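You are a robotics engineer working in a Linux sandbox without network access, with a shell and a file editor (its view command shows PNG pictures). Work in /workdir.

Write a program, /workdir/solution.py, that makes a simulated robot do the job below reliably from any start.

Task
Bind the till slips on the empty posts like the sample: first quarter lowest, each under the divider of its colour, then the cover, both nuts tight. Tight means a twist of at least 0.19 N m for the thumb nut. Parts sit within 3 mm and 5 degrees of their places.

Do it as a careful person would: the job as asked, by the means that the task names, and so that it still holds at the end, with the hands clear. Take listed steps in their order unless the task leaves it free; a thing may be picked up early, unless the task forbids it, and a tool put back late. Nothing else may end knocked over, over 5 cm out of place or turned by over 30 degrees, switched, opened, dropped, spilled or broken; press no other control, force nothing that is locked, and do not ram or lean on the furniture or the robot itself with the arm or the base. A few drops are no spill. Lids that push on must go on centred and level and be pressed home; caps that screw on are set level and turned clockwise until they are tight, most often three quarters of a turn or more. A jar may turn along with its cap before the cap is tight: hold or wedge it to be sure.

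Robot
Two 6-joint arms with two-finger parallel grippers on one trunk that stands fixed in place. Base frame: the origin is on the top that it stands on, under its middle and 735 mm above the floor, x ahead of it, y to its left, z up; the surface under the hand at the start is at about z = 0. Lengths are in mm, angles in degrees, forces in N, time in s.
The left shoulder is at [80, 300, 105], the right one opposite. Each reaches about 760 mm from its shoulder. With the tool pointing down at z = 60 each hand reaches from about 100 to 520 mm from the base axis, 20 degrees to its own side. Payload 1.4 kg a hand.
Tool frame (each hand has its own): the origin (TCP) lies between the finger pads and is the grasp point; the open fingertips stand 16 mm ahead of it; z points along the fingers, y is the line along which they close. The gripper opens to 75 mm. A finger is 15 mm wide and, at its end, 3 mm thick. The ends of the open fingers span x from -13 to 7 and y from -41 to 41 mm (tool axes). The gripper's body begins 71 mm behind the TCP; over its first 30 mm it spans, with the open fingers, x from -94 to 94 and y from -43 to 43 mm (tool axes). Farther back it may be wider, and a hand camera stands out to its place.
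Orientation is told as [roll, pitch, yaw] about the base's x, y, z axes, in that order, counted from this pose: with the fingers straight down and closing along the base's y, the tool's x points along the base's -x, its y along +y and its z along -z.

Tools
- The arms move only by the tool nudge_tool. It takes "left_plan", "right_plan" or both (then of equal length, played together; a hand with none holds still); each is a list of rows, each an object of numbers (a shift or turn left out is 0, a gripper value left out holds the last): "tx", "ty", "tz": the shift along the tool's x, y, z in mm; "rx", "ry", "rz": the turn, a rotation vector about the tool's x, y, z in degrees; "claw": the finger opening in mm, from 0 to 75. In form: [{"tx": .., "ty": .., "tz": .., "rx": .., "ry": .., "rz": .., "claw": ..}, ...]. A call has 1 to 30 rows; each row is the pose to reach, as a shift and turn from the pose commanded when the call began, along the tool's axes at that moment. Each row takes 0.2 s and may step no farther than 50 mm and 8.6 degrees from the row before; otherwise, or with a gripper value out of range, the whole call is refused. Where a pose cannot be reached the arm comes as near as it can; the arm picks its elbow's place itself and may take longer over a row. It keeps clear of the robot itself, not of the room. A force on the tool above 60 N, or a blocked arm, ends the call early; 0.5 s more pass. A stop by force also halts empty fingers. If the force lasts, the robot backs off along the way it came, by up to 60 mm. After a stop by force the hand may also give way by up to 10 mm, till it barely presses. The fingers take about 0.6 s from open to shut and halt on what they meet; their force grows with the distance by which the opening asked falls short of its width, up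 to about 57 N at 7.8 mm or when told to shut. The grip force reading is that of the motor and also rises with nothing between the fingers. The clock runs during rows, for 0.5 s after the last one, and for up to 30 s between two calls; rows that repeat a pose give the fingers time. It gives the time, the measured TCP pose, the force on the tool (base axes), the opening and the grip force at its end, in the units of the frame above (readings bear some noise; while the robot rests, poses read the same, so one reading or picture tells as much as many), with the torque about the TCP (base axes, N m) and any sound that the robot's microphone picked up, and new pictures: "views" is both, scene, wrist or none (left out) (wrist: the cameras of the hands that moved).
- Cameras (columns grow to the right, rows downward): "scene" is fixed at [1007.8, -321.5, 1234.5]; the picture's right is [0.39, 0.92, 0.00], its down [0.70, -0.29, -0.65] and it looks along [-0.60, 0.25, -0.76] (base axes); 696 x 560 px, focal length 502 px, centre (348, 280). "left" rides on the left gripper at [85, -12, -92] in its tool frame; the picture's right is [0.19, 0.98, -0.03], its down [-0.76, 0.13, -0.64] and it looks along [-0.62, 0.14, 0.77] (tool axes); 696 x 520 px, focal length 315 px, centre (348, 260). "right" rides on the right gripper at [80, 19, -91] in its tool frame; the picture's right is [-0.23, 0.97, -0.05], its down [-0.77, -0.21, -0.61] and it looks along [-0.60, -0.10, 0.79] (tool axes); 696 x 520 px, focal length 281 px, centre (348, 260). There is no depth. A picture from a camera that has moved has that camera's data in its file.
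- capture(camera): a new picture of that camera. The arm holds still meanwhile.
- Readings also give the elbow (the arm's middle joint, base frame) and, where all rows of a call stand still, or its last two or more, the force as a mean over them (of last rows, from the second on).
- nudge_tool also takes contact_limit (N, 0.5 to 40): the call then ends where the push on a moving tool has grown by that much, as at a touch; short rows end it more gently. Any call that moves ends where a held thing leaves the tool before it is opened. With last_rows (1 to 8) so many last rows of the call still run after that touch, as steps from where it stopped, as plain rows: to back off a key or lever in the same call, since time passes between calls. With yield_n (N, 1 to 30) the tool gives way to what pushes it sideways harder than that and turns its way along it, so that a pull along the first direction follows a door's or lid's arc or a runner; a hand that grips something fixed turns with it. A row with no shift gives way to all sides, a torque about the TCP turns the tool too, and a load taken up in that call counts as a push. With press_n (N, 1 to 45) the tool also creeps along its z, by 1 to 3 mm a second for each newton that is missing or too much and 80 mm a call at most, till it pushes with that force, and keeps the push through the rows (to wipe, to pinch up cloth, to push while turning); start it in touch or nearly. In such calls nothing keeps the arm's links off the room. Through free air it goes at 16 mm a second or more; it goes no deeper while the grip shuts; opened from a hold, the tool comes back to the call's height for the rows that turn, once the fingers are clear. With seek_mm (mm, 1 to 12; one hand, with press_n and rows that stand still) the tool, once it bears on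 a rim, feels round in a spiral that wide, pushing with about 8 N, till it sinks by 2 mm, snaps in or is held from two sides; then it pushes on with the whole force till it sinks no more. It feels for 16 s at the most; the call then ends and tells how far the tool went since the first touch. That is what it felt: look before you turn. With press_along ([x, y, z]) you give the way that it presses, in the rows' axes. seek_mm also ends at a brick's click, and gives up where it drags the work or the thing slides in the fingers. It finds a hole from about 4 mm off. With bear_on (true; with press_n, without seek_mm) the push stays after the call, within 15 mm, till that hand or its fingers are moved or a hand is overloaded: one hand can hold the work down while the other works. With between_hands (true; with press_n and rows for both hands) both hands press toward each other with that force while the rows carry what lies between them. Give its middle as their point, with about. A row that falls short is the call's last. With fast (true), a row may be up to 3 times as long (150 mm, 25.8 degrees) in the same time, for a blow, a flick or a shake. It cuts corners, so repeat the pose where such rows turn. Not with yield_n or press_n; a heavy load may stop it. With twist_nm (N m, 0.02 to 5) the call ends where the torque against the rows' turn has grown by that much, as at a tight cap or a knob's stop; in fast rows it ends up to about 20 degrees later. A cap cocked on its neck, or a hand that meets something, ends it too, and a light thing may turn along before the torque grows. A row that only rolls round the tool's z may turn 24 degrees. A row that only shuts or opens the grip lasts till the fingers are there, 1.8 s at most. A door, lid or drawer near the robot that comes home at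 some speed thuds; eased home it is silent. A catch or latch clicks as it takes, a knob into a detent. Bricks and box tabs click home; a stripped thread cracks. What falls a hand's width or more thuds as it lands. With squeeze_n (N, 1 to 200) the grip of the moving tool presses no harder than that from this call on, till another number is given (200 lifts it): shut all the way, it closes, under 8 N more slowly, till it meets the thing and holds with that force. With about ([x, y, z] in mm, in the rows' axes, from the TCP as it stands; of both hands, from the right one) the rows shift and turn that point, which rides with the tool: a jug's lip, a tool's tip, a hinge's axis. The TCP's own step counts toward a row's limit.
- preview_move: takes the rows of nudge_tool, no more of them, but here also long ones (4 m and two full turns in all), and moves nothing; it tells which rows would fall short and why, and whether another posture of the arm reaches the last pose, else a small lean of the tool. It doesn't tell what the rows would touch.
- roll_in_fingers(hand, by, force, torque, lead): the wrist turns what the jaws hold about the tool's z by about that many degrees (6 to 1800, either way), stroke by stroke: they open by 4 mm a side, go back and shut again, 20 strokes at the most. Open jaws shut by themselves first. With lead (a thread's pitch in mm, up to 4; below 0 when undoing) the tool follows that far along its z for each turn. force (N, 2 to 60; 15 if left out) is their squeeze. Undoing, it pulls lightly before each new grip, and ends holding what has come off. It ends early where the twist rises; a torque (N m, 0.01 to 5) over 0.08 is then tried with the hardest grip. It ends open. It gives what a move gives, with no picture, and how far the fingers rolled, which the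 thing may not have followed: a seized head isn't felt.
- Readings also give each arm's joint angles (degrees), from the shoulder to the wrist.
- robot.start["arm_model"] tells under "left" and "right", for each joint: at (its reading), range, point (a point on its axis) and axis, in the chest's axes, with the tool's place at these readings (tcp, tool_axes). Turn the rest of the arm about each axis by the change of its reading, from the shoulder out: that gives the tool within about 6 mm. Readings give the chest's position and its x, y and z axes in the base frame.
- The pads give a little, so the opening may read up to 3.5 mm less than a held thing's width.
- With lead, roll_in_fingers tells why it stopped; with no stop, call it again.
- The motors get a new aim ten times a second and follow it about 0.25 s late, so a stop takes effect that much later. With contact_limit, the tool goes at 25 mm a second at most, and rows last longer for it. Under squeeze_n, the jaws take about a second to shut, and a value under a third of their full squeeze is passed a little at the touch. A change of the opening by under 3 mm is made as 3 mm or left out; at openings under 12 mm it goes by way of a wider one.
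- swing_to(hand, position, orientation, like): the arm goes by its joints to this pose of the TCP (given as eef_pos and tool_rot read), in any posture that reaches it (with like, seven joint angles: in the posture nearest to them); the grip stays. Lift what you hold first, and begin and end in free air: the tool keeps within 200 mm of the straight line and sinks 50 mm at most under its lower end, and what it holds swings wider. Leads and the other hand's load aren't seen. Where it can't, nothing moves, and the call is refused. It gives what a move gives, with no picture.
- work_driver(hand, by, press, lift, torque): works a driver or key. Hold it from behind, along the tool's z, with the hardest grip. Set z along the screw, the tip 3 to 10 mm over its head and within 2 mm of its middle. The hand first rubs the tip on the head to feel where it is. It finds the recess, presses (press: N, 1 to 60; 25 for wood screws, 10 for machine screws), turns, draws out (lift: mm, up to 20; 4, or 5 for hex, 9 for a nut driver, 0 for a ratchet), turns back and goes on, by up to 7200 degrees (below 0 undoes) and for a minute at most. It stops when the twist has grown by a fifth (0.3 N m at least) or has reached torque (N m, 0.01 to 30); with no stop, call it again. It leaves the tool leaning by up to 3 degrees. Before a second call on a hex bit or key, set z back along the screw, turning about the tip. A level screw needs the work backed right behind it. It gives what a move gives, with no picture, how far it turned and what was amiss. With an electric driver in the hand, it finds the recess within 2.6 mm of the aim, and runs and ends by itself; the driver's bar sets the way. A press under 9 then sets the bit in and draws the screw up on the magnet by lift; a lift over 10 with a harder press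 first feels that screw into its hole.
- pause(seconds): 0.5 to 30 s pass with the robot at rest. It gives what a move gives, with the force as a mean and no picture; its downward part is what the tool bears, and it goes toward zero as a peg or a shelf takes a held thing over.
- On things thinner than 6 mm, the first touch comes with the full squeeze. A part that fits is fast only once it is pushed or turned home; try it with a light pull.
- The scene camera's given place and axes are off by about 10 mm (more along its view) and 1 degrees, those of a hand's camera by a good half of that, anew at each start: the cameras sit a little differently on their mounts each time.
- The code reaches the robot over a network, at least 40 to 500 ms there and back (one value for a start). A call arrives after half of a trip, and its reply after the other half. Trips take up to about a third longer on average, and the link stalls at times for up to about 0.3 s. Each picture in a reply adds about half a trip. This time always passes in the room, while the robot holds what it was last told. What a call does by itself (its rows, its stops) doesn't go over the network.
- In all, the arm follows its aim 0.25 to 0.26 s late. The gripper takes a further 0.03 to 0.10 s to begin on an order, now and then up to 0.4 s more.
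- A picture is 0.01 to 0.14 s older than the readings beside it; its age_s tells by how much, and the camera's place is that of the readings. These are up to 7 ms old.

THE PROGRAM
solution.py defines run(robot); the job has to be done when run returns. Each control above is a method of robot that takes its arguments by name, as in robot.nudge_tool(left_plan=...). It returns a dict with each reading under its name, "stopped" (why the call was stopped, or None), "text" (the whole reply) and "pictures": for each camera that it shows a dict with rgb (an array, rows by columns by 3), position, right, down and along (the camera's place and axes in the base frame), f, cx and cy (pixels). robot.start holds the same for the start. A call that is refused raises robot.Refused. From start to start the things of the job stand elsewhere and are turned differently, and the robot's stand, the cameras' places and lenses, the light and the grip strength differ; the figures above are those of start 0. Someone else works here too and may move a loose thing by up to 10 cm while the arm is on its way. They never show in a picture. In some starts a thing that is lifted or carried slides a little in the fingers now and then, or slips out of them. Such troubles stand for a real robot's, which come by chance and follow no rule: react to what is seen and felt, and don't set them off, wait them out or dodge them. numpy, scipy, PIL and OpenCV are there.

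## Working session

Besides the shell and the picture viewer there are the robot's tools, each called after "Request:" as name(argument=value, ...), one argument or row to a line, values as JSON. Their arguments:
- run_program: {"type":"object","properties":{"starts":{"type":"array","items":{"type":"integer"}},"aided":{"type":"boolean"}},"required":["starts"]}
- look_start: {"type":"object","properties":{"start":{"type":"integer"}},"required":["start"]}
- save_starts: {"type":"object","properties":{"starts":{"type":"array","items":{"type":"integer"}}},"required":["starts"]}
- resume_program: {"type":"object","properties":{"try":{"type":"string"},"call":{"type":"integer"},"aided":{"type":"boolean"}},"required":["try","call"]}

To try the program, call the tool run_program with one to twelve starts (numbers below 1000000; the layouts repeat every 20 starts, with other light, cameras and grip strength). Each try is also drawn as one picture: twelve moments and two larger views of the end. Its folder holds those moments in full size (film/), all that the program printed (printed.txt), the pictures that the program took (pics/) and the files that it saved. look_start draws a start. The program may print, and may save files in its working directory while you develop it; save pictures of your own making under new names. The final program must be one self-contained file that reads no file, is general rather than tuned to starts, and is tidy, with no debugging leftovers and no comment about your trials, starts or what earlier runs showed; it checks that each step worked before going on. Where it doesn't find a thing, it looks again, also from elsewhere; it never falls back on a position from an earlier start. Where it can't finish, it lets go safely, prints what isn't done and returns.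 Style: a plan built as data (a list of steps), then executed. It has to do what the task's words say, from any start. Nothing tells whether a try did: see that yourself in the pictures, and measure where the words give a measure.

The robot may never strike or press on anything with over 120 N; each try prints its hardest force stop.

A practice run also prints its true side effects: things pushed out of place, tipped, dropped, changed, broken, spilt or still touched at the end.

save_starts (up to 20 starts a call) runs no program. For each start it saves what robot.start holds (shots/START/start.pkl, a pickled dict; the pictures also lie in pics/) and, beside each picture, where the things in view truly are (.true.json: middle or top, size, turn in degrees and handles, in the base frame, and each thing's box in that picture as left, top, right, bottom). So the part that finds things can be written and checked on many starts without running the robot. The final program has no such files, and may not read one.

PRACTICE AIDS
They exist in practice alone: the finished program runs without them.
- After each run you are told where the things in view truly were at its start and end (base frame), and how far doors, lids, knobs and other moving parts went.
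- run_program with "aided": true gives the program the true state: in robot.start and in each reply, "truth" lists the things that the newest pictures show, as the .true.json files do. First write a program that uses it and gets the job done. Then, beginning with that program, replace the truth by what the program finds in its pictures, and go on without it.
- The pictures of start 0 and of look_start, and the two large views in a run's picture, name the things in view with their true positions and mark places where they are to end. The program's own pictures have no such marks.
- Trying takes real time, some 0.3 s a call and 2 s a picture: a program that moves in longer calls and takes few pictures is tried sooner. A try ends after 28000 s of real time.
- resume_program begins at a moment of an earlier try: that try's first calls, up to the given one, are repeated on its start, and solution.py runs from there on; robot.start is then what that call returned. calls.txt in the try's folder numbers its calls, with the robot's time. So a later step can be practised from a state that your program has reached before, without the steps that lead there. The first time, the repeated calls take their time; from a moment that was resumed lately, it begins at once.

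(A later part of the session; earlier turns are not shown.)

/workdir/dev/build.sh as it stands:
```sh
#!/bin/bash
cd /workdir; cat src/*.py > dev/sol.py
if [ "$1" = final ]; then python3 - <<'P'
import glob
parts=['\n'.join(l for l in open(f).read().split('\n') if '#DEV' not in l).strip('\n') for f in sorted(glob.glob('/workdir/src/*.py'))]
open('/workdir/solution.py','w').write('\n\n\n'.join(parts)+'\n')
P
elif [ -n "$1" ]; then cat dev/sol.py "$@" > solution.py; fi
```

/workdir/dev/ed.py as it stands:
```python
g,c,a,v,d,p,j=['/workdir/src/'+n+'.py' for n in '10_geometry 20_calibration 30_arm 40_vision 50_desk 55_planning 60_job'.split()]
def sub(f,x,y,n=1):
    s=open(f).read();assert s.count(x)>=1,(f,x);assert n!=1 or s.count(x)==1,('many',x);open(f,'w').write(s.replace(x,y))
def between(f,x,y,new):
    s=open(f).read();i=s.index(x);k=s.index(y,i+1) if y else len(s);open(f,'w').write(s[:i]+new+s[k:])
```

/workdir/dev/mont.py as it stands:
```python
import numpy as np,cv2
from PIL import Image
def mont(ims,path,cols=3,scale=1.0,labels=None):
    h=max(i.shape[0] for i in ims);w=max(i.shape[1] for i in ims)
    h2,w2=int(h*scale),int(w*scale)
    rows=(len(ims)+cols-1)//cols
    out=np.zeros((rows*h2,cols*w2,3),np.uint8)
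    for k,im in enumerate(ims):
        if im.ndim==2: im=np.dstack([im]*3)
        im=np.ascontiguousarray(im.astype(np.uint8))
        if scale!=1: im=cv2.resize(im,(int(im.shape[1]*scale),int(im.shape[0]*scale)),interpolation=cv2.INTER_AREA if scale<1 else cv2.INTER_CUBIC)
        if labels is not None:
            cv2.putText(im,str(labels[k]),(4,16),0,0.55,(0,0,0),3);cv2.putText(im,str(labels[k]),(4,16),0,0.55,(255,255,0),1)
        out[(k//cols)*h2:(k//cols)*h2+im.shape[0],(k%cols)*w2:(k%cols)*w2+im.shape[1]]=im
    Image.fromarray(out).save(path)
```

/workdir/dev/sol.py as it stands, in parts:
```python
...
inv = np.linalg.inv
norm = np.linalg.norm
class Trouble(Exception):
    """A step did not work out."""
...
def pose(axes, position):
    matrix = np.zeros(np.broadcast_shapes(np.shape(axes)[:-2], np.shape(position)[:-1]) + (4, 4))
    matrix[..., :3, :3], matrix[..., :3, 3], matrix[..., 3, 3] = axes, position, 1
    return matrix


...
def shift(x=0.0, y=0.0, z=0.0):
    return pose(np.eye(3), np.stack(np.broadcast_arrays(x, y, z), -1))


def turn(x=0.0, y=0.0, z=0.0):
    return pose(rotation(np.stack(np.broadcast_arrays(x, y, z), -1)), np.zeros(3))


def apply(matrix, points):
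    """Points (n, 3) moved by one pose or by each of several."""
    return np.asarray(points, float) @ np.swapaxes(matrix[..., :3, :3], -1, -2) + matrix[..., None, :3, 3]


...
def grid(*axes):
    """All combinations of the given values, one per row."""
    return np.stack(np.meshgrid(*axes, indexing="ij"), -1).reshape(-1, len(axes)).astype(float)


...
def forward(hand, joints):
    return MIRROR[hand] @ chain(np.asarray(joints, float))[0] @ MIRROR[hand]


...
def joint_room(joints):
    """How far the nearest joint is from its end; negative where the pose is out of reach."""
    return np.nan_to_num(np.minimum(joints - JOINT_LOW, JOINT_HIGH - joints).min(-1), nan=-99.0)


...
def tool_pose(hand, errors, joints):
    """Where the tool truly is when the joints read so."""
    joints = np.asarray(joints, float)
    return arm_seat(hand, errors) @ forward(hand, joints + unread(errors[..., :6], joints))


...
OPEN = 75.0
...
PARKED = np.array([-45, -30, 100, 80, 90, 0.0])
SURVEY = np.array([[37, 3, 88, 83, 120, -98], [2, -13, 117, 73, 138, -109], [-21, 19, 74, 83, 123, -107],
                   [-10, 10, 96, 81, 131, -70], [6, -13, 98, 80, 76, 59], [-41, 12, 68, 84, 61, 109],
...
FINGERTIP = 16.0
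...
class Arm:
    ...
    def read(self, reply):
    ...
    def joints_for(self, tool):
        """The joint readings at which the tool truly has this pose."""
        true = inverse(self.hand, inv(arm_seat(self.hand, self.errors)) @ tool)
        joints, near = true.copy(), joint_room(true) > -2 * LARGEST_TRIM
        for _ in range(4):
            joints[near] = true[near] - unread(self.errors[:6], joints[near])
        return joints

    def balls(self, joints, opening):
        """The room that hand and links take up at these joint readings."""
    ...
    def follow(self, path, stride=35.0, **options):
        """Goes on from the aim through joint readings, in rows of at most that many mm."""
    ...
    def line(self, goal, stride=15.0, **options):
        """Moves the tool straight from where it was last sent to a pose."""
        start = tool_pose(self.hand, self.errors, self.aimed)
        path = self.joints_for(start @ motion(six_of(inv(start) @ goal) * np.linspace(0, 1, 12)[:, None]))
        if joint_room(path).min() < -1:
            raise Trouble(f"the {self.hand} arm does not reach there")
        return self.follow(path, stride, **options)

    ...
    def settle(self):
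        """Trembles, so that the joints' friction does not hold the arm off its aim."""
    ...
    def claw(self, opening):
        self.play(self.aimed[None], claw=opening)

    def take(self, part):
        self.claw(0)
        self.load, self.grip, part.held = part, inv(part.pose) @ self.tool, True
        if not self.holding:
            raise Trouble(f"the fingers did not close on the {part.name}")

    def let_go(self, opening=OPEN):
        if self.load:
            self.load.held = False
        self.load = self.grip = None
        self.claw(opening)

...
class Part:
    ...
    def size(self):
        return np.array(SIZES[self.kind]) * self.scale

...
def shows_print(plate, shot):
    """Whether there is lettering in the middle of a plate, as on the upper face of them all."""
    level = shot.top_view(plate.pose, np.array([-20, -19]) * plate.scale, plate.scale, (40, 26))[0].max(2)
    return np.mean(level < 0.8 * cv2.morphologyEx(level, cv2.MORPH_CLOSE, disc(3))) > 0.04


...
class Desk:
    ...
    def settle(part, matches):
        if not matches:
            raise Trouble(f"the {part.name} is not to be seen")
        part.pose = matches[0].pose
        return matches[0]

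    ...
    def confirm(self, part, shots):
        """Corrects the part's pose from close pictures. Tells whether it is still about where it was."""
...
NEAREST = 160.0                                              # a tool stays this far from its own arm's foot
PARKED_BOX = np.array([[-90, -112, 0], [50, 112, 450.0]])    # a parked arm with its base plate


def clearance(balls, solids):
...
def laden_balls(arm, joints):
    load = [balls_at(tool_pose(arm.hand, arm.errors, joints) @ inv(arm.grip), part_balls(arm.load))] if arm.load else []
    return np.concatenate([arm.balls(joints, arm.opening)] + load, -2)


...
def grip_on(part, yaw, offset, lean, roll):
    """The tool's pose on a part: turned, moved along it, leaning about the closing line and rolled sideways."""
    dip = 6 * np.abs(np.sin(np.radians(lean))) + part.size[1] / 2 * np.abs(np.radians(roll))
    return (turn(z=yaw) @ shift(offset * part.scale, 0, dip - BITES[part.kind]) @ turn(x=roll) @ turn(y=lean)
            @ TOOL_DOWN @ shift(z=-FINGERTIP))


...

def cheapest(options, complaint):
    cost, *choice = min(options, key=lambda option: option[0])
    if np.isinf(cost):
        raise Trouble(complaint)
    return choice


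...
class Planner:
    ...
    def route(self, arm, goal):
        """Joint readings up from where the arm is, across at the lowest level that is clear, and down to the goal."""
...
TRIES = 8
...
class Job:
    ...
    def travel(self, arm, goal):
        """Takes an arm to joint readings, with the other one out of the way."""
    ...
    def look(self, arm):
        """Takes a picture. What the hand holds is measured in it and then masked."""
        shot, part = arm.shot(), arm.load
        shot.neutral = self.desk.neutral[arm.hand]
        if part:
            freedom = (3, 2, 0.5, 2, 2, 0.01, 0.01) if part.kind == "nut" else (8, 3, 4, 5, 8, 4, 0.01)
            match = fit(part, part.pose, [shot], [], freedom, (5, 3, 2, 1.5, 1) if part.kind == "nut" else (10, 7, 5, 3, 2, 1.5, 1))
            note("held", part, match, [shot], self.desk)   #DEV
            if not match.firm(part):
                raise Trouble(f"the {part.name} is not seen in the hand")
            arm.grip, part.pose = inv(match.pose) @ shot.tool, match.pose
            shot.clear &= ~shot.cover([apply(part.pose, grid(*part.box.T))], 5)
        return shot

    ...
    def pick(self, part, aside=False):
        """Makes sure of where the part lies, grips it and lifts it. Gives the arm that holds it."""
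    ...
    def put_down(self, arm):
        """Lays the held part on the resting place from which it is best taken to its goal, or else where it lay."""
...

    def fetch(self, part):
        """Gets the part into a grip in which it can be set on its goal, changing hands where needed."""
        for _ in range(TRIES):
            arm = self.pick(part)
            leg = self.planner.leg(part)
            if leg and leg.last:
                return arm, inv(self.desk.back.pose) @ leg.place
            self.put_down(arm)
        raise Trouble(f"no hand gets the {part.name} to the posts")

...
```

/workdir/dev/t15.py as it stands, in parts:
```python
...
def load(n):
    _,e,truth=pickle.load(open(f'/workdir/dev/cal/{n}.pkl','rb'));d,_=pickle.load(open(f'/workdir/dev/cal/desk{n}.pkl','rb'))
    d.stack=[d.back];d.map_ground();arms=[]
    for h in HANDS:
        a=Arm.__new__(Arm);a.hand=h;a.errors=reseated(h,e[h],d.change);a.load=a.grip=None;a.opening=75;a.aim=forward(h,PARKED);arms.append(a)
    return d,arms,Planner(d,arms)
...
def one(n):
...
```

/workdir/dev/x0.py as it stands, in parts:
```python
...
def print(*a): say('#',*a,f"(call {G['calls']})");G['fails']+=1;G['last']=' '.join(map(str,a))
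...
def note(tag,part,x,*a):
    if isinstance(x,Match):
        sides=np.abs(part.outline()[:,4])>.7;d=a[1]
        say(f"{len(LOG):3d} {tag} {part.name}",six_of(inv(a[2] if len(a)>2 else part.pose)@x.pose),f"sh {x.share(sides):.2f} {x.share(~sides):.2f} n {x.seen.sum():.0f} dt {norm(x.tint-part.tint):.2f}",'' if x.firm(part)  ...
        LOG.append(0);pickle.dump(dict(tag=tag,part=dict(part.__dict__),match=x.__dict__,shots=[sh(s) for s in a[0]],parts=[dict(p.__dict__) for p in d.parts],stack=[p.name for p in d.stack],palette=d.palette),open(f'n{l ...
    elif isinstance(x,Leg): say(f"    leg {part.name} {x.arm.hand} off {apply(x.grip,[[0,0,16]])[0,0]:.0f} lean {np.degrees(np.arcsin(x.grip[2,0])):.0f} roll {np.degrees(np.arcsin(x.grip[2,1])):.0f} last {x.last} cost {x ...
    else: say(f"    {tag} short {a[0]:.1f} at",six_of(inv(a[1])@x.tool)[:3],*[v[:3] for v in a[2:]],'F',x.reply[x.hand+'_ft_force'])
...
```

```bash
cd /workdir/dev; cat > e4.py <<'E'
from ed import *
sub(p,'''PARKED_BOX = np.array([[-90, -112, 0], [50, 112, 450.0]])    # a parked arm with its base plate
''','''PARKED_BOX = np.array([[-90, -112, 0], [50, 112, 450.0]])    # a parked arm with its base plate
MEETING = shift(260, 0, 290) @ turn(x=-90) @ turn(z=-90)     # a plate on end between the hands, facing the left one
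''')
sub(p,'''def cheapest(options, complaint):''','''def handover(giver):
    """The tool pose at which a hand shows its plate's underside to the other one, and that one's grip on this side."""
    way, along = turn(z=180 * (giver.grip[1, 1] < 0)), apply(giver.grip, [[0, 0, FINGERTIP]])[0, 0]
    return (MEETING @ turn(x=180 * (giver.hand == "right")) @ way @ giver.grip,
            shift(np.copysign(32, along) - along, 0, -5) @ way @ grip_on(giver.load, 180, 0, 0, 0))


def cheapest(options, complaint):''')
sub(j,'''            arm.grip, part.pose = inv(match.pose) @ shot.tool, match.pose
''','''            arm.grip, part.pose = inv(match.pose) @ shot.tool, match.pose
            part.face_down = part.kind != "nut" and not shows_print(part, shot)
''')
sub(j,'''    def fetch(self, part):
        """Gets the part into a grip in which it can be set on its goal, changing hands where needed."""
        for _ in range(TRIES):
            arm = self.pick(part)
            leg = self.planner.leg(part)
            if leg and leg.last:
                return arm, inv(self.desk.back.pose) @ leg.place
            self.put_down(arm)
''','''    def turn_over(self, giver):
        """Shows a plate's underside to the other hand, which lays it down with that side up if it is the printed one."""
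        part, taker, (tool, grip) = giver.load, self.arms[giver is self.arms[0]], handover(giver)
        self.travel(giver, giver.joints_for(tool))
        part.pose = part.pose @ shift(z=-part.size[2]) @ turn(y=180)
        taker.follow(self.planner.route(taker, taker.joints_for(part.pose @ shift(z=50) @ grip)), claw=OPEN)
        taker.settle()
        shot = self.look(taker)
        if not self.desk.confirm(part, [shot]):
            raise Trouble(f"the {taker.hand} hand does not see the {part.name}")
        if not shows_print(part, shot):
            return False
        taker.line(part.pose @ grip, 8)
        taker.claw(0)
        note("over", part, taker, taker.opening - giver.opening, part.pose @ grip)   #DEV
        holder, other = (taker, giver) if abs(taker.opening - giver.opening) < 3 else (giver, taker)
        other.let_go()
        holder.take(part)
        other.line(other.tool @ shift(z=-50))
        self.look(holder)
        self.put_down(holder)
        return True

    def fetch(self, part):
        """Gets the part face up into a grip in which it can be set on its goal, changing hands where needed."""
        for _ in range(TRIES):
            arm = self.pick(part)
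            leg = self.planner.leg(part)
            if not (leg and leg.last):
                self.put_down(arm)
            elif not (part.face_down and self.turn_over(arm)):
                return arm, inv(self.desk.back.pose) @ leg.place
''')
E
python3 e4.py; ./build.sh; cat > t34.py <<'E'
from t15 import *
np.set_printoptions(precision=0,suppress=True,linewidth=200)
print(MEETING.round(2))
for n in (118,114,115):
  d,arms,P=load(n);p=d.dividers[0];old=p.pose
  for giver,taker in (arms,arms[::-1]):
    R=[]
    for yaw,off,lean in grid([0,180],[-64,0,64],[-42,-21,0,21,42]):
        giver.load,giver.grip,p.held=p,grip_on(p,yaw,off,lean,0),True
        tool,grip=handover(giver);q=giver.joints_for(tool)
        p.pose=tool@inv(giver.grip)@shift(z=-p.size[2])@turn(y=180)
        qs=taker.joints_for(p.pose@shift(z=np.array([50,0]))@grip)
        try: P.route(giver,q);ok=1
        except Trouble: ok=0
        rt=P.route(taker,qs[0]);A=laden_balls(giver,q);B=taker.balls(rt,75).reshape(-1,4)
        gap=(norm(A[:,None,:3]-B[None,:,:3],axis=2)-A[:,None,3]-B[None,:,3]).min()
        A=giver.balls(q,58);B=taker.balls(qs[1],75)
        gap2=(norm(A[:,None,:3]-B[None,:,:3],axis=2)-A[:,None,3]-B[None,:,3]).min()
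        qb=giver.joints_for(tool@shift(z=-50))
        giver.load=None;taker.load,taker.grip=p,grip;giver.aim=forward(giver.hand,qb)
        try:
            rt=P.route(giver,PARKED);A=laden_balls(taker,qs[1]);B=giver.balls(rt,75).reshape(-1,4)
            gap3=(norm(A[:,None,:3]-B[None,:,:3],axis=2)-A[:,None,3]-B[None,:,3]).min()
        except Trouble: gap3=-99
        giver.aim=forward(giver.hand,PARKED);taker.load=None
        R.append([yaw,off,lean,ok,joint_room(q),joint_room(qb),joint_room(qs).min(),gap,gap2,gap3,*q])
    R=np.array(R);print(n,giver.hand,R[:,3:10].min(0));
    if n==118 and giver is arms[0]: print(R[:15]);print(qs)
E
python3 t34.py
```

```text
[[  0.   1.   0. 260.]
 [ -0.   0.   1.   0.]
 [  1.  -0.   0. 290.]
 [  0.   0.   0.   1.]]
118 left [  0. -99. -99.  22.  nan  nan -99.]
[[   0.  -64.  -42.    1.  -67.  -85.   22.   33.   28.  -99.   33.   35.  152. -155.   52.   46.]
 [   0.  -64.  -21.    1.  -22.  -47.   22.   34.   29.   37.   29.    5.  157. -110.   36.   34.]
 [   0.  -64.    0.    1.   28.   16.   22.   39.   17.   44.   30.  -23.  145.  -36.   30.    2.]
 [   0.  -64.   21.    1.   37.   29.   22.   39.   12.   41.   35.  -20.  119.   21.   39.  -25.]
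 [   0.  -64.   42.    1.   34.   21.   22.   39.    5.   31.   43.   -8.   95.   53.   56.  -34.]
 [   0.    0.  -42.    1.  -46.  -65.   22.   33.    5.   27.   33.   14.  151. -134.   52.   47.]
 [   0.    0.  -21.    1.   -0.  -21.   22.   39.   17.   37.   29.  -13.  151.  -88.   35.   34.]
 [   0.    0.    0.    1.   28.   16.   22.   39.   19.   44.   30.  -26.  131.  -18.   30.    2.]
 [   0.    0.   21.    1.   37.   29.   22.   39.   21.   41.   35.  -17.  102.   36.   39.  -25.]
 [   0.    0.   42.    1.   17.    3.   22.   39.   23.   32.   43.   -1.   71.   70.   55.  -34.]
 [   0.   64.  -42.    1.  -24.  -42.   22.   33.    5.   27.   33.   -2.  145. -112.   52.   47.]
 [   0.   64.  -21.    1.   19.   -1.   22.   39.   17.   41.   29.  -21.  139.  -69.   35.   35.]
 [   0.   64.    0.    1.   27.   16.   22.   39.   19.   44.   30.  -25.  115.   -4.   29.    2.]
 [   0.   64.   21.    0.   35.   19.   22.   39.   21.   44.   35.  -10.   79.   52.   39.  -25.]
 [   0.   64.   42.    0.  -99.  -99.   22.   nan   nan  -99.   42.   nan   nan   nan   56.  -36.]]
[[ 22. -31. 124.  -7.  24.  -3.]
 [ 34. -25. 122. -10.  35.  -3.]]
118 right [  0. -99. -99.  16.  nan  nan -99.]
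114 left [  1. -68. -99.  19.  39.   5. -99.]
114 right [  1. -66. -99.  15.  39.   5. -99.]
115 left [  1. -68. -99.  16.  39.   5. -99.]
115 right [  1. -67. -99.  16.  40.   5. -99.]
```

```bash
cd /workdir/dev; cat > e5.py <<'E'
from ed import *
sub(p,'''MEETING = shift(260, 0, 290) @ turn(x=-90) @ turn(z=-90)     # a plate on end between the hands, facing the left one
''','')
s=open(p).read();i=s.index('def handover');k=s.index('def cheapest')
open(p,'w').write(s[:i]+'''def counter_grip(grip):
    """The grip from the opposite side of a plate, with the fingers beside those of this grip."""
    along, _, height = apply(grip, [[0, 0, FINGERTIP]])[0]
    return shift(-np.copysign(40, along), 0, 5 - height) @ grip @ shift(z=2 * FINGERTIP) @ turn(x=180)


'''+s[k:])
sub(a,'''SURVEY = np.array(''','''HANDING = np.array([30, -26, 131, -18, 30, 0.0])             # the fingers point level toward the other arm
SURVEY = np.array(''')
sub(j,'''        part, taker, (tool, grip) = giver.load, self.arms[giver is self.arms[0]], handover(giver)
        self.travel(giver, giver.joints_for(tool))
        part.pose = part.pose @ shift(z=-part.size[2]) @ turn(y=180)
''','''        part, taker = giver.load, next(arm for arm in self.arms if arm is not giver)
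        self.travel(giver, HANDING)
        underside = shift(z=-part.size[2]) @ turn(y=180)
        part.pose, grip = part.pose @ underside, inv(underside) @ counter_grip(giver.grip)
''')
sub(j,'part.pose @ shift(z=50) @ grip','part.pose @ grip @ shift(z=-50)')
E
python3 e5.py; ./build.sh; cat > t34.py <<'E'
from t15 import *
np.set_printoptions(precision=0,suppress=True,linewidth=200)
print(forward('left',HANDING).round(2)*100)
def dist(A,B): return (norm(A[:,None,:3]-B[None,:,:3],axis=2)-A[:,None,3]-B[None,:,3]).min()
for n in (118,114,115,103):
  d,arms,P=load(n);p=d.dividers[0];old=p.pose
  for giver,taker in (arms,arms[::-1]):
    R=[]
    for yaw,off,lean in grid([0,180],[-64,0,64],[-42,-21,0,21,42]):
        giver.load,giver.grip,p.held=p,grip_on(p,yaw,off,lean,0),True
        q=HANDING;tool=tool_pose(giver.hand,giver.errors,q);u=shift(z=-p.size[2])@turn(y=180)
        p.pose=tool@inv(giver.grip)@u;grip=inv(u)@counter_grip(giver.grip)
        qs=taker.joints_for(p.pose@grip@shift(z=np.array([-50,0])))
        try: P.route(giver,q);ok=1
        except Trouble: ok=0
        rt=P.route(taker,qs[0]);gap=dist(laden_balls(giver,q),taker.balls(rt,75).reshape(-1,4))
        gap2=dist(giver.balls(q,58),taker.balls(qs[1],58))
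        qb=giver.joints_for(tool@shift(z=-50))
        giver.load=None;taker.load,taker.grip=p,grip;giver.aim=forward(giver.hand,qb)
        try:
            rt=P.route(giver,PARKED);gap3=dist(laden_balls(taker,qs[1]),giver.balls(rt,75).reshape(-1,4))
        except Trouble: gap3=-99
        giver.aim=forward(giver.hand,PARKED);taker.load=None
        R.append([yaw,off,lean,ok,joint_room(q),joint_room(qb),joint_room(qs).min(),gap,gap2,gap3,*qs[0]])
    R=np.array(R);print(n,giver.hand,R[:,3:10].min(0));
    if n==118 and giver is arms[0]: print(R[:15])
E
python3 t34.py
```

```text
[[    5.   100.    -0. 26138.]
 [   -3.     0.  -100.  1743.]
 [ -100.     5.     3. 30111.]
 [    0.     0.     0.   100.]]
118 left [ 0. 28. 16. 13. 22.  5. 27.]
[[  0. -64. -42.   1.  28.  16.  13.  22.  32.  36.  14. -32. 127. -10.  15.  -3.]
 [  0. -64. -21.   1.  28.  16.  17.  33.  29.  41.  17. -31. 125.  -8.  19.  -4.]
 [  0. -64.   0.   1.  28.  16.  21.  38.  23.  44.  22. -30. 124.  -8.  23.  -4.]
 [  0. -64.  21.   1.  28.  16.  24.  33.  15.  40.  25. -29. 124. -10.  26.  -4.]
 [  0. -64.  42.   1.  28.  16.  26.  23.   5.  27.  27. -28. 126. -12.  28.  -4.]
 [  0.   0. -42.   1.  28.  16.  26.  22.   5.  27.  27. -28. 138. -25.  28.  -4.]
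 [  0.   0. -21.   1.  28.  16.  24.  33.  15.  40.  25. -28. 140. -26.  26.  -4.]
 [  0.   0.   0.   1.  28.  16.  21.  38.  23.  44.  22. -29. 142. -27.  23.  -4.]
 [  0.   0.  21.   1.  28.  16.  17.  33.  29.  41.  17. -31. 143. -26.  19.  -4.]
 [  0.   0.  42.   1.  28.  16.  13.  23.  32.  32.  14. -32. 142. -24.  15.  -3.]
 [  0.  64. -42.   1.  28.  16.  26.  22.   5.  27.  27. -28. 138. -25.  28.  -4.]
 [  0.  64. -21.   1.  28.  16.  24.  33.  15.  40.  25. -28. 140. -26.  26.  -4.]
 [  0.  64.   0.   1.  28.  16.  21.  38.  23.  44.  22. -29. 142. -27.  23.  -4.]
 [  0.  64.  21.   0.  28.  16.  17.  33.  29.  44.  17. -31. 143. -26.  19.  -4.]
 [  0.  64.  42.   1.  28.  16.  13.  23.  32.  43.  14. -32. 142. -24.  15.  -3.]]
118 right [ 0. 28. 16. 13. 22.  5. 27.]
114 left [ 1. 28. 16. 14. 22.  5. 27.]
114 right [ 1. 28. 16. 12. 22.  5. 27.]
115 left [ 1. 28. 16.  9. 22.  5. 27.]
115 right [ 1. 28. 16. 12. 22.  5. 27.]
103 left [ 1. 28. 16. 11. 24.  5. 27.]
103 right [ 1. 28. 16. 11. 24.  5. 27.]
```

```bash
cd /workdir/dev; sed -i 's/HANDING = np.array(\[30, -26, 131, -18, 30, 0.0\]) /HANDING = np.array([30, -25, 121, -7, 30, 0.0])  /' ../src/30_arm.py; ./build.sh; python3 t34.py | grep -v '^ *\[ *\[\? *0\. '; cd ..; dev/build.sh dev/x0.py
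```

```text
[[    2.   100.    -0. 26187.]
 [   -1.     0.  -100.  1715.]
 [ -100.     2.     1. 33708.]
118 left [ 0. 28. 16. 12. 22.  5. 27.]
118 right [ 0. 28. 16. 12. 22.  5. 27.]
114 left [ 1. 28. 16. 13. 22.  5. 27.]
114 right [ 1. 28. 16. 11. 22.  5. 27.]
115 left [ 1. 28. 16.  8. 22.  5. 27.]
115 right [ 1. 28. 16. 11. 22.  5. 27.]
103 left [ 1. 28. 16. 10. 24.  5. 27.]
103 right [ 1. 28. 16. 10. 24.  5. 27.]
```

Request:
run_program(
  starts=[108298,63814,86056,411003],
)

```text
start 108298: the program ran to its end; ended at 1495 s after 651 calls; force stops 0; side effects: none; picture: runs/042_start108298/film.png
truly, at the start (base frame, mm): file back middle [313.0, -35.0, 39.0], turned 97.0 degrees; yellow slip bundle middle [446.0, 221.0, 8.0], turned 1.0 degrees; yellow divider middle [292.0, -244.0, 16.0], turned -41.0 degrees; green slip bundle middle [457.0, 325.0, 8.0], turned -174.0 degrees; green divider middle [504.0, -218.0, 16.0], turned 178.0 degrees; blue slip bundle middle [453.0, 90.0, 8.0], turned 149.0 degrees; blue divider middle [231.0, -131.0, 14.0], turned 113.0 degrees; pink slip bundle middle [471.0, -140.0, 8.0], turned 158.0 degrees; pink divider middle [296.0, -385.0, 14.0], turned -167.0 degrees; file cover middle [461.0, -275.0, 14.0], turned 2.0 degrees; thumb nut middle [512.0, -71.0, 10.0], turned 17.0 degrees; thumb nut middle [432.0, -23.0, 10.0], turned -5.0 degrees; finished slip file middle [317.0, 234.0, 41.0], turned 88.0 degrees; wooden rest middle [460.0, -323.0, 8.0], turned 91.0 degrees; wooden rest middle [291.0, -280.0, 8.0], turned 91.0 degrees; sample sign middle [242.0, 239.0, 58.0], turned 91.0 degrees
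truly, at the end (base frame, mm): file back middle [310.0, -34.0, 39.0], turned 95.0 degrees; yellow slip bundle middle [310.0, -34.0, 14.0], turned 95.0 degrees; yellow divider middle [310.0, -28.0, 20.0], turned 95.0 degrees; green slip bundle middle [310.0, -34.0, 26.0], turned 95.0 degrees; green divider middle [309.0, -28.0, 33.0], turned 95.0 degrees; blue slip bundle middle [310.0, -34.0, 39.0], turned 95.0 degrees; blue divider middle [310.0, -28.0, 45.0], turned 95.0 degrees; pink slip bundle middle [311.0, -35.0, 52.0], turned 95.0 degrees; pink divider middle [309.0, -28.0, 58.0], turned 95.0 degrees; file cover middle [311.0, -34.0, 61.0], turned 95.0 degrees; thumb nut middle [287.0, 7.0, 70.0], turned 164.0 degrees; thumb nut middle [295.0, -78.0, 70.0], turned 63.0 degrees; sample sign middle [242.0, 240.0, 58.0], turned 91.0 degrees; wooden rest middle [291.0, -280.0, 8.0], turned 91.0 degrees; finished slip file middle [317.0, 235.0, 41.0], turned 88.0 degrees; wooden rest middle [460.0, -322.0, 8.0], turned 90.0 degrees
done: the slips are bound and both nuts are tight | t=1495 troubles 0

start 63814: the program ran to its end; ended at 1614 s after 701 calls; force stops 0; side effects: none; picture: runs/042_start63814/film.png
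truly, at the start (base frame, mm): file back middle [408.0, 112.0, 35.0], turned 150.0 degrees; yellow slip bundle middle [412.0, 243.0, 5.0], turned -15.0 degrees; yellow divider middle [243.0, -30.0, 9.0], turned 145.0 degrees; green slip bundle middle [552.0, 549.0, 4.0], turned 165.0 degrees; green divider middle [485.0, -157.0, 13.0], turned -130.0 degrees; blue slip bundle middle [522.0, 408.0, 5.0], turned -76.0 degrees; blue divider middle [293.0, -155.0, 12.0], turned -52.0 degrees; pink slip bundle middle [571.0, 239.0, 5.0], turned 110.0 degrees; pink divider middle [304.0, -163.0, 8.0], turned -117.0 degrees; file cover middle [475.0, -116.0, 10.0], turned 166.0 degrees; thumb nut middle [501.0, -2.0, 7.0], turned 167.0 degrees; thumb nut middle [552.0, 49.0, 7.0], turned 87.0 degrees; finished slip file middle [390.0, 420.0, 37.0], turned 81.0 degrees; sample sign middle [313.0, 433.0, 53.0], turned 84.0 degrees; black desk pad middle [417.0, 150.0, -2.0], turned 84.0 degrees; wooden rest middle [467.0, -160.0, 4.0], turned 101.0 degrees
truly, at the end (base frame, mm): file back middle [409.0, 114.0, 35.0], turned 157.0 degrees; yellow slip bundle middle [409.0, 115.0, 11.0], turned 157.0 degrees; yellow divider middle [403.0, 116.0, 17.0], turned 157.0 degrees; green slip bundle middle [408.0, 113.0, 23.0], turned 157.0 degrees; green divider middle [403.0, 116.0, 29.0], turned 157.0 degrees; blue slip bundle middle [409.0, 113.0, 36.0], turned 157.0 degrees; blue divider middle [403.0, 116.0, 42.0], turned 157.0 degrees; pink slip bundle middle [409.0, 114.0, 48.0], turned 157.0 degrees; pink divider middle [403.0, 116.0, 54.0], turned 157.0 degrees; file cover middle [409.0, 114.0, 57.0], turned 157.0 degrees; thumb nut middle [363.0, 113.0, 66.0],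 turned 112.0 degrees; thumb nut middle [440.0, 81.0, 66.0], turned -165.0 degrees; sample sign middle [314.0, 433.0, 53.0], turned 84.0 degrees; finished slip file middle [391.0, 419.0, 37.0], turned 81.0 degrees
done: the slips are bound and both nuts are tight | t=1614 troubles 0

start 86056: the program ran to its end; ended at 1387 s after 667 calls; force stops 0; side effects: none; picture: runs/042_start86056/film.png
truly, at the start (base frame, mm): file back middle [310.0, 198.0, 36.0], turned 128.0 degrees; yellow slip bundle middle [378.0, 466.0, 5.0], turned -1.0 degrees; yellow divider middle [260.0, 50.0, 10.0], turned -175.0 degrees; green slip bundle middle [371.0, 606.0, 4.0], turned -71.0 degrees; green divider middle [441.0, -192.0, 2.0], turned 90.0 degrees; blue slip bundle middle [436.0, 74.0, 5.0], turned -179.0 degrees; blue divider middle [270.0, -47.0, 10.0], turned -174.0 degrees; pink slip bundle middle [391.0, 370.0, 5.0], turned 6.0 degrees; pink divider middle [194.0, -128.0, 8.0], turned 8.0 degrees; file cover middle [438.0, -21.0, 10.0], turned 7.0 degrees; thumb nut middle [447.0, 315.0, 7.0], turned 102.0 degrees; black desk pad middle [328.0, 204.0, -2.0], turned 97.0 degrees; finished slip file middle [248.0, 446.0, 38.0], turned 94.0 degrees; wooden rest middle [443.0, -67.0, 4.0], turned 97.0 degrees; wooden rest middle [276.0, -45.0, 4.0], turned 97.0 degrees
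truly, at the end (base frame, mm): file back middle [312.0, 200.0, 36.0], turned 129.0 degrees; yellow slip bundle middle [312.0, 201.0, 11.0], turned 129.0 degrees; yellow divider middle [306.0, 205.0, 17.0], turned 129.0 degrees; green slip bundle middle [311.0, 199.0, 23.0], turned 129.0 degrees; green divider middle [308.0, 205.0, 30.0], turned 129.0 degrees; blue slip bundle middle [312.0, 199.0, 36.0], turned 129.0 degrees; blue divider middle [308.0, 205.0, 42.0], turned 129.0 degrees; pink slip bundle middle [313.0, 199.0, 49.0], turned 129.0 degrees; pink divider middle [308.0, 204.0, 55.0], turned 129.0 degrees; file cover middle [312.0, 199.0, 58.0], turned 130.0 degrees; thumb nut middle [270.0, 220.0, 66.0], turned -156.0 degrees; thumb nut middle [324.0, 155.0, 67.0], turned 134.0 degrees; sample sign middle [176.0, 443.0, 50.0], turned 97.0 degrees; finished slip file middle [249.0, 446.0, 38.0], turned 94.0 degrees; black desk pad middle [329.0, 204.0, -2.0], turned 97.0 degrees; wooden rest middle [276.0, -44.0, 4.0], turned 97.0 degrees
done: the slips are bound and both nuts are tight | t=1387 troubles 2

start 411003: the program ran to its end; ended at 1275 s after 604 calls; force stops 0; side effects: none; picture: runs/042_start411003/film.png
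truly, at the start (base frame, mm): file back middle [335.0, 195.0, 27.0], turned 90.0 degrees; yellow slip bundle middle [455.0, 343.0, 0.0], turned 131.0 degrees; yellow divider middle [292.0, -35.0, 8.0], turned 99.0 degrees; green slip bundle middle [369.0, 625.0, -1.0], turned 30.0 degrees; green divider middle [512.0, -151.0, -2.0], turned -60.0 degrees; blue slip bundle middle [471.0, 101.0, 0.0], turned -176.0 degrees; blue divider middle [234.0, 81.0, 3.0], turned 47.0 degrees; pink slip bundle middle [537.0, 522.0, 0.0], turned -70.0 degrees; pink divider middle [333.0, -118.0, 7.0], turned -162.0 degrees; file cover middle [492.0, -12.0, 6.0], turned -159.0 degrees; thumb nut middle [392.0, 246.0, 2.0], turned 61.0 degrees; thumb nut middle [425.0, 170.0, 2.0], turned -82.0 degrees; black desk pad middle [392.0, 218.0, -6.0], turned 94.0 degrees; finished slip file middle [320.0, 468.0, 29.0], turned 91.0 degrees; sample sign middle [248.0, 468.0, 51.0], turned 94.0 degrees; wooden rest middle [496.0, -63.0, 0.0], turned 94.0 degrees
truly, at the end (base frame, mm): file back middle [332.0, 199.0, 27.0], turned 88.0 degrees; yellow slip bundle middle [333.0, 199.0, 6.0], turned 88.0 degrees; green slip bundle middle [333.0, 199.0, 17.0], turned 88.0 degrees; blue slip bundle middle [333.0, 199.0, 28.0], turned 88.0 degrees; pink slip bundle middle [333.0, 200.0, 39.0], turned 88.0 degrees; pink divider middle [333.0, 206.0, 45.0], turned 88.0 degrees; file cover middle [333.0, 200.0, 47.0], turned 88.0 degrees; thumb nut middle [317.0, 238.0, 55.0], turned 162.0 degrees; thumb nut middle [314.0, 163.0, 55.0], turned 92.0 degrees; sample sign middle [248.0, 468.0, 51.0], turned 94.0 degrees; finished slip file middle [321.0, 469.0, 29.0], turned 91.0 degrees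; black desk pad middle [392.0, 219.0, -6.0], turned 94.0 degrees
done: the slips are bound and both nuts are tight | t=1275 troubles 2
```

```bash
cd /workdir; grep -n -B12 -A16 '    over' runs/042_start108298/log.txt | grep -v settle | cut -c1-170; for s in 86056 411003; do echo == $s; grep -B5 -A3 '^# ' runs/042_start$s/log.txt | grep -v settle| cut -c1-260 | head -24; done; grep -c 'over short' runs/042*/log.txt
```

```text
34-    peck short -1.4 at [0.7 0.1 9.4] [ 0.0  0.0 -0.0] F [0.8, -1.9, 0.5]
35-    seat short 0.7 at [-0.2  0.5 -0.6] F [-0.1, -0.1, -0.1]
36-  7 sits yellow bundle [-0.2  0.3  0.2  0.0  0.0  0.1] sh 1.00 1.00 n 35 dt 0.13 
37-## bind the yellow divider call 88
38-    leg yellow divider right off 0 lean 7 roll 0 last True cost 1.5 at [ 284.6 -239.5   13.8] call 88
39-  8 confirm yellow divider [ 0.4 -0.1 -0.2 -0.6  0.1  0.0] sh 0.95 1.00 n 64 dt 0.19 
41-    down short -0.7 at [ 0.1 -0.2  3.8] F [-0.2, 0.1, 1.0]
42-  9 held yellow divider [ 0.3 -1.0 -0.0  0.1  0.0  0.1] sh 0.91 1.00 n 55 dt 0.27 
44- 10 confirm yellow divider [-0.6 -0.5 -1.2  0.1 -0.6 -0.2] sh 0.96 1.00 n 39 dt 0.34 
45:    over short 0.2 at [-0.1  0.3 -0.7] F [-1.7, 1.0, 0.2]
46- 11 held yellow divider [-0.2  0.1 -0.1 -0.0  0.1  0.1] sh 0.84 1.00 n 31 dt 0.36 
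47-    ! left 267.7 call 114 4 [-2.3 -1.4 -9.8  0.2 -0.3  0.0] [-34.4  26.0  96.3  49.4  86.9 -17.7] 61.0 
48-    put short 6.7 at [-1.7 -1.2 -6.8] F [1.7, 0.3, 5.6]
49-    ! left 269.2 call 115 1 [ -1.9  -3.3 -10.7   0.6  -0.1  -0.1] [-34.4  26.0  96.1  50.0  86.5 -17.6] 72.0 
50-    leg yellow divider left off 0 lean -7 roll 0 last True cost 1.0 at [323.2 495.1  -0.4] call 116
51- 12 confirm yellow divider [-0.8 -0.3  0.5 -0.0  0.2  0.1] sh 1.00 1.00 n 55 dt 0.20 
53-    down short 2.4 at [-1.0 -0.7  0.7] F [0.5, 0.2, 5.5]
54- 13 held yellow divider [-0.3  0.1 -0.3  0.1 -0.1 -0.0] sh 0.97 0.94 n 50 dt 0.27 
55- 14 held yellow divider [-0.0 -0.0  0.0  0.1 -0.2  0.0] sh 1.00 1.00 n 50 dt 0.15 
56- 15 held yellow divider [ 0.1  0.0  0.2  0.1 -0.2  0.0] sh 0.97 1.00 n 50 dt 0.34 
57- 16 confirm yellow bundle [-0.3  0.4  0.3 -0.0 -0.0 -0.1] sh 1.00 1.00 n 26 dt 0.09 
59-    peck short -0.5 at [1.0 0.0 8.5] [0.0 0.0 0.0] F [4.2, -4.9, 1.8]
60-    seat short -0.2 at [-0.1  1.0  0.3] F [0.5, 0.0, -0.6]
61- 17 sits yellow divider [-0.9 -0.5 -0.3  0.0  0.0  0.3] sh 1.00 1.00 n 33 dt 0.21 
== 86056
    leg green divider right off -17 lean 35 roll 0 last True cost 8.7 at [ 437.8 -197.4    0.6] call 140
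 20 confirm green divider [-0.0  0.8 -0.4 -1.2  0.5 -0.0] sh 0.98 1.00 n 64 dt 0.01 
    down short 0.9 at [-2.4  2.4  0.8] F [-0.1, -1.3, 4.3]
    ! right 307.7 call 152 4 [-3.1 -0.2  1.6 -0.0  0.1  0.5] [ -9.7  29.2 100.1  53.9  54.0  82.9] 11.0 stopped in row 4 (right hand): the held thing left the tool; the commanded pose is now the measured one
# bind the green divider: the green divider is not between the fingers (call 152)
 21 found green divider [ -2.5  -2.2 -31.7   0.3  -0.3  -0.2] sh 0.94 0.99 n 317 dt 0.09 
--
 64 confirm first nut [ 0.8 -1.3 -0.9  0.0  0.0  0.0] sh 0.88 1.00 n 28 dt 0.34 
    down short 0.7 at [-0.4 -0.0 -0.7] F [0.6, -0.3, 1.3]
 65 held first nut [ 0.7 -0.3  0.1 -0.1  1.3  0.0] sh 0.87 1.00 n 18 dt 0.54 
    ! left 722.6 call 375 9 [-1.4 -1.2 -3.9 -0.3 -0.4  0.2] [ -2.5  14.6 107.2  59.5  90.2 -59.3] 0.0 stopped in row 9 (left hand): the held thing left the tool; the commanded pose is now the measured one
# set the first nut on its post: the first nut is not between the fingers (call 375)
 66 found first nut [ -1.1   3.1 -23.9   0.5   0.4 -29.7] sh 1.00 1.00 n 84 dt 0.41 
--
    wring 0.43 lag -2.2 hand -115.4 nut [] file [] F [-0.5, 0.3, 25.9] False call 660
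    wring 0.37 lag -2.1 hand -115.5 nut [] file [] F [-1.0, -0.1, 25.7] False call 661
 95 confirm cover [-0.4 -0.2  0.2 -0.0  0.0 -0.3] sh 0.70 0.92 n 49 dt 0.15 
 96 gap second nut [ 0.7 -0.6  0.2  0.0  0.0  0.0] sh 0.94 0.75 n 28 dt 0.30 
## take the hands clear call 665
# done: the slips are bound and both nuts are tight (call 666)
VERDICT done: the slips are bound and both nuts are tight | t=1387 troubles 2
== 411003
 48 sits blue divider [-0.4  0.2 -0.7 -0.0 -0.0 -0.1] sh 1.00 1.00 n 44 dt 0.06 
## bind the pink bundle call 229
    leg pink bundle left off -30 lean 7 roll 6 last False cost 12.9 at [536.3 522.1   9.8] call 229
 49 confirm pink bundle [ 0.3 -0.4 -0.7 -0.1  0.4  0.1] sh 0.93 1.00 n 64 dt 0.01 
# bind the pink bundle: the left arm does not reach there (call 234)
    leg pink bundle left off -30 lean 7 roll 6 last False cost 12.6 at [536.0 521.7   9.1] call 234
 50 confirm pink bundle [-0.0  0.3 -0.3 -0.0 -0.1  0.0] sh 1.00 1.00 n 64 dt 0.07 
# bind the pink bundle: the left arm does not reach there (call 239)
    shove short -1.6 at [1.4 0.2 1.1] F [0.9, 0.2, 0.2]
--
    wring 0.42 lag -3.1 hand -152.9 nut [] file [] F [-0.2, 0.2, 24.3] False call 597
    wring 0.33 lag -2.8 hand -153.3 nut [] file [] F [0.4, 0.3, 25.6] False call 598
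 96 confirm cover [ 0.6  0.2 -0.0  0.0 -0.0 -0.7] sh 0.91 1.00 n 39 dt 0.07 
 97 gap second nut [-0.1  0.3  0.4  0.0  0.0  0.0] sh 1.00 1.00 n 28 dt 0.27 
## take the hands clear call 602
# done: the slips are bound and both nuts are tight (call 603)
VERDICT done: the slips are bound and both nuts are tight | t=1275 troubles 2
runs/042_start108298/log.txt:1
runs/042_start411003/log.txt:0
runs/042_start63814/log.txt:0
runs/042_start86056/log.txt:0
```

View /workdir/runs/042_start108298/film.png

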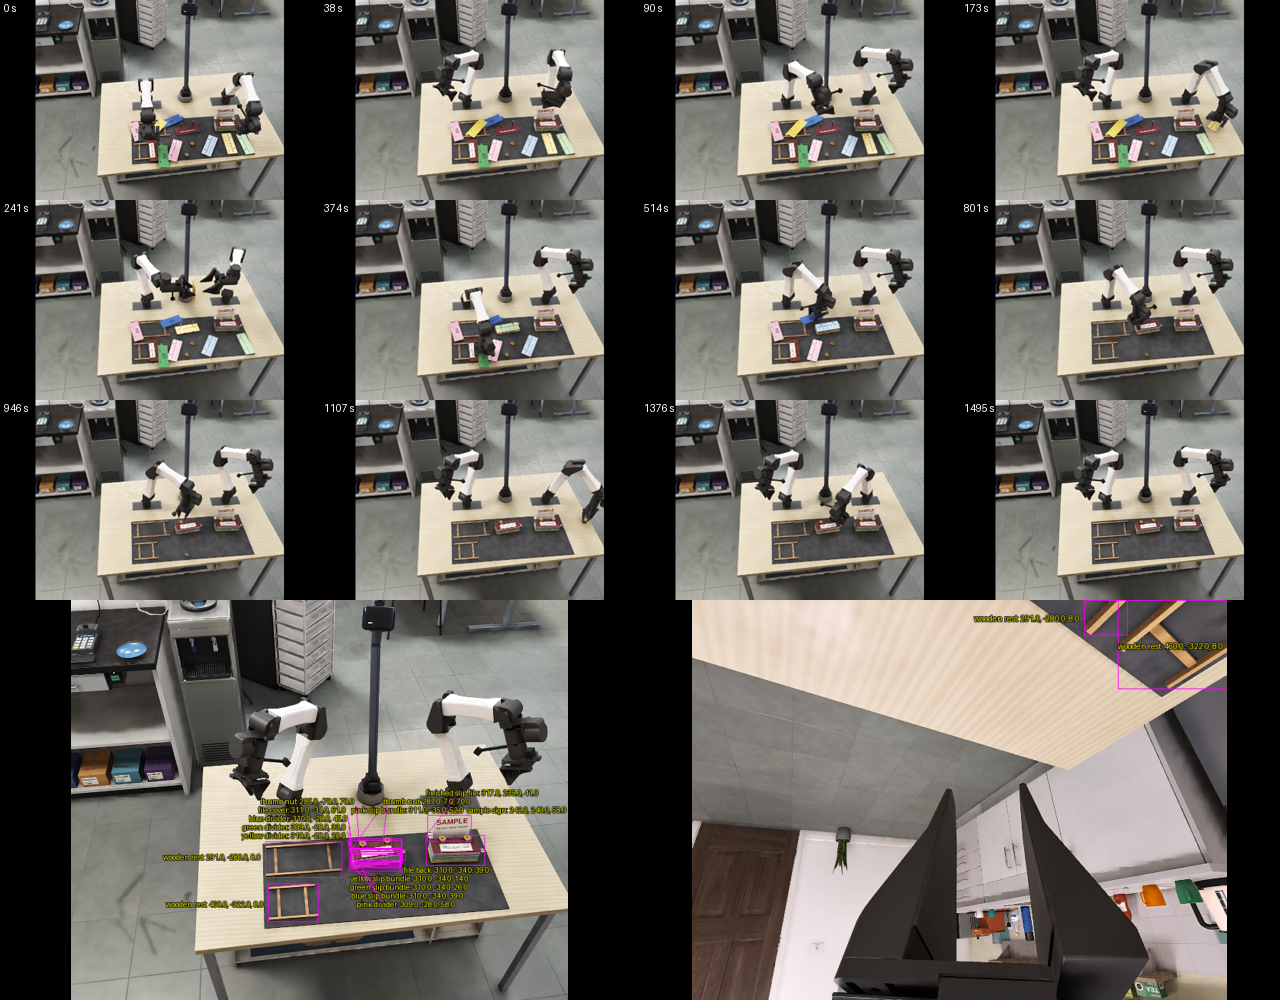

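```bash
cd /workdir; grep -A22 '^## bind the green divider' runs/042_start86056/log.txt | grep -v settle | cut -c1-200; echo; grep -A30 '^## bind the pink bundle' runs/042_start411003/log.txt | grep -v settle | cut -c1-200; echo; for s in 108298 63814 86056 411003; do echo $s pecks $(grep -c peck runs/042_start$s/log.txt) NO $(grep -c ' NO$' runs/042_start$s/log.txt) found $(grep -c ' found ' runs/042_start$s/log.txt); grep -B2 'confirm cover' runs/042_start$s/log.txt | grep wring | cut -c1-30 | tr '\n' ' '; echo; done
```

```text
## bind the green divider call 140
    leg green divider right off -17 lean 35 roll 0 last True cost 8.7 at [ 437.8 -197.4    0.6] call 140
 20 confirm green divider [-0.0  0.8 -0.4 -1.2  0.5 -0.0] sh 0.98 1.00 n 64 dt 0.01 
    down short 0.9 at [-2.4  2.4  0.8] F [-0.1, -1.3, 4.3]
    ! right 307.7 call 152 4 [-3.1 -0.2  1.6 -0.0  0.1  0.5] [ -9.7  29.2 100.1  53.9  54.0  82.9] 11.0 stopped in row 4 (right hand): the held thing left the tool; the commanded pose is now the measu
# bind the green divider: the green divider is not between the fingers (call 152)
 21 found green divider [ -2.5  -2.2 -31.7   0.3  -0.3  -0.2] sh 0.94 0.99 n 317 dt 0.09 
    leg green divider right off -17 lean 35 roll 0 last True cost 8.7 at [ 436.4 -198.7    0.2] call 170
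 22 confirm green divider [-0.2  0.5  0.2 -1.0  0.6  0.1] sh 0.86 1.00 n 64 dt 0.02 
    down short 0.7 at [-0.9  0.1  2.2] F [-0.8, 0.0, 0.9]
 23 held green divider [ 0.4  0.2 -0.5  0.1 -0.7 -0.2] sh 0.90 0.86 n 52 dt 0.03 
    put short 1.7 at [ 1.0  0.9 -1.3] F [0.6, 1.4, 1.7]
    leg green divider left off 0 lean 0 roll 0 last True cost 0.6 at [214.6 136.7   3.2] call 186
 24 confirm green divider [ 0.6  0.2 -1.6 -0.1 -0.1  0.3] sh 1.00 1.00 n 63 dt 0.13 
    down short 2.9 at [-1.4 -0.2  0.1] F [1.1, 0.0, 5.1]
 25 held green divider [-0.3 -0.9 -0.1 -0.1  0.1 -0.1] sh 1.00 1.00 n 51 dt 0.09 
 26 held green divider [-0.4  0.3 -0.4 -0.0 -0.0 -0.0] sh 1.00 0.95 n 51 dt 0.08 

## bind the pink bundle call 229
    leg pink bundle left off -30 lean 7 roll 6 last False cost 12.9 at [536.3 522.1   9.8] call 229
 49 confirm pink bundle [ 0.3 -0.4 -0.7 -0.1  0.4  0.1] sh 0.93 1.00 n 64 dt 0.01 
# bind the pink bundle: the left arm does not reach there (call 234)
    leg pink bundle left off -30 lean 7 roll 6 last False cost 12.6 at [536.0 521.7   9.1] call 234
 50 confirm pink bundle [-0.0  0.3 -0.3 -0.0 -0.1  0.0] sh 1.00 1.00 n 64 dt 0.07 
# bind the pink bundle: the left arm does not reach there (call 239)
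    shove short -1.6 at [1.4 0.2 1.1] F [0.9, 0.2, 0.2]
 51 found pink bundle [ -5.8 -41.3  -1.1   4.4  -1.3  -9.3] sh 1.00 1.00 n 207 dt 0.03 
    leg pink bundle left off 0 lean 0 roll 0 last True cost 2.2 at [495.6 512.8  10.6] call 259
 52 confirm pink bundle [ 0.9  0.5 -1.0 -0.2  0.3  0.1] sh 1.00 1.00 n 64 dt 0.03 
    down short 0.5 at [ 0.8 -0.7 -0.5] F [-3.7, -0.6, -0.2]
 53 held pink bundle [-1.1 -1.0  0.1  0.0 -0.1  0.2] sh 1.00 1.00 n 52 dt 0.10 
 54 held pink bundle [-0.3 -0.0 -0.2  0.0 -0.1  0.0] sh 0.82 1.00 n 52 dt 0.04 
 55 held pink bundle [-0.2  0.1  0.1 -0.1 -0.1 -0.0] sh 1.00 1.00 n 52 dt 0.07 
 56 confirm blue divider [ 1.3 -0.3  0.5  0.0 -0.0  0.0] sh 0.95 0.77 n 50 dt 0.04 
    peck short 0.9 at [0.4 0.3 7.1] [0.0 0.0 0.0] F [-0.6, 1.2, 0.3]
    seat short -0.8 at [0.1 0.6 0.8] F [-0.8, 1.0, 0.1]
 57 sits pink bundle [-0.1  0.5  0.3 -0.0 -0.0  0.1] sh 1.00 0.82 n 43 dt 0.05 
## bind the pink divider call 282
    leg pink divider left off -15 lean 7 roll 0 last True cost 1.5 at [ 337.5 -116.4   10.6] call 282
 58 confirm pink divider [-1.5  0.6  0.1 -0.2  0.2  0.4] sh 1.00 1.00 n 65 dt 0.02 
    down short -0.6 at [ 0.5 -0.6  3.7] F [1.4, -1.5, 0.6]

108298 pecks 11 NO 4 found 2
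    wring 0.43 lag 3.4 hand -4     wring 0.4 lag 3.4 hand -44     wring 0.12 lag -1.6 hand 1     wring 0.12 lag -1.6 hand 1     wring 0.53 lag -3.5 hand -     wring 0.52 lag -3.4 hand - 
63814 pecks 13 NO 2 found 1
    wring 0.41 lag -2.3 hand -     wring 0.33 lag -1.9 hand -     wring 0.39 lag -2.5 hand -     wring 0.35 lag -2.2 hand - 
86056 pecks 11 NO 0 found 2
    wring 0.12 lag -1.4 hand -     wring 0.16 lag -1.4 hand -     wring 0.39 lag -2.2 hand -     wring 0.37 lag -2.2 hand -     wring 0.16 lag -1.7 hand -     wring 0.16 lag -2.0 hand -     wring 0.43 lag -2.2 hand -     wring 0.37 lag -2.1 hand - 
411003 pecks 13 NO 2 found 2
    wring 0.32 lag -2.6 hand -     wring 0.26 lag -2.1 hand -     wring 0.38 lag -2.6 hand -     wring 0.32 lag -2.4 hand -     wring 0.42 lag -3.1 hand -     wring 0.33 lag -2.8 hand - 
```

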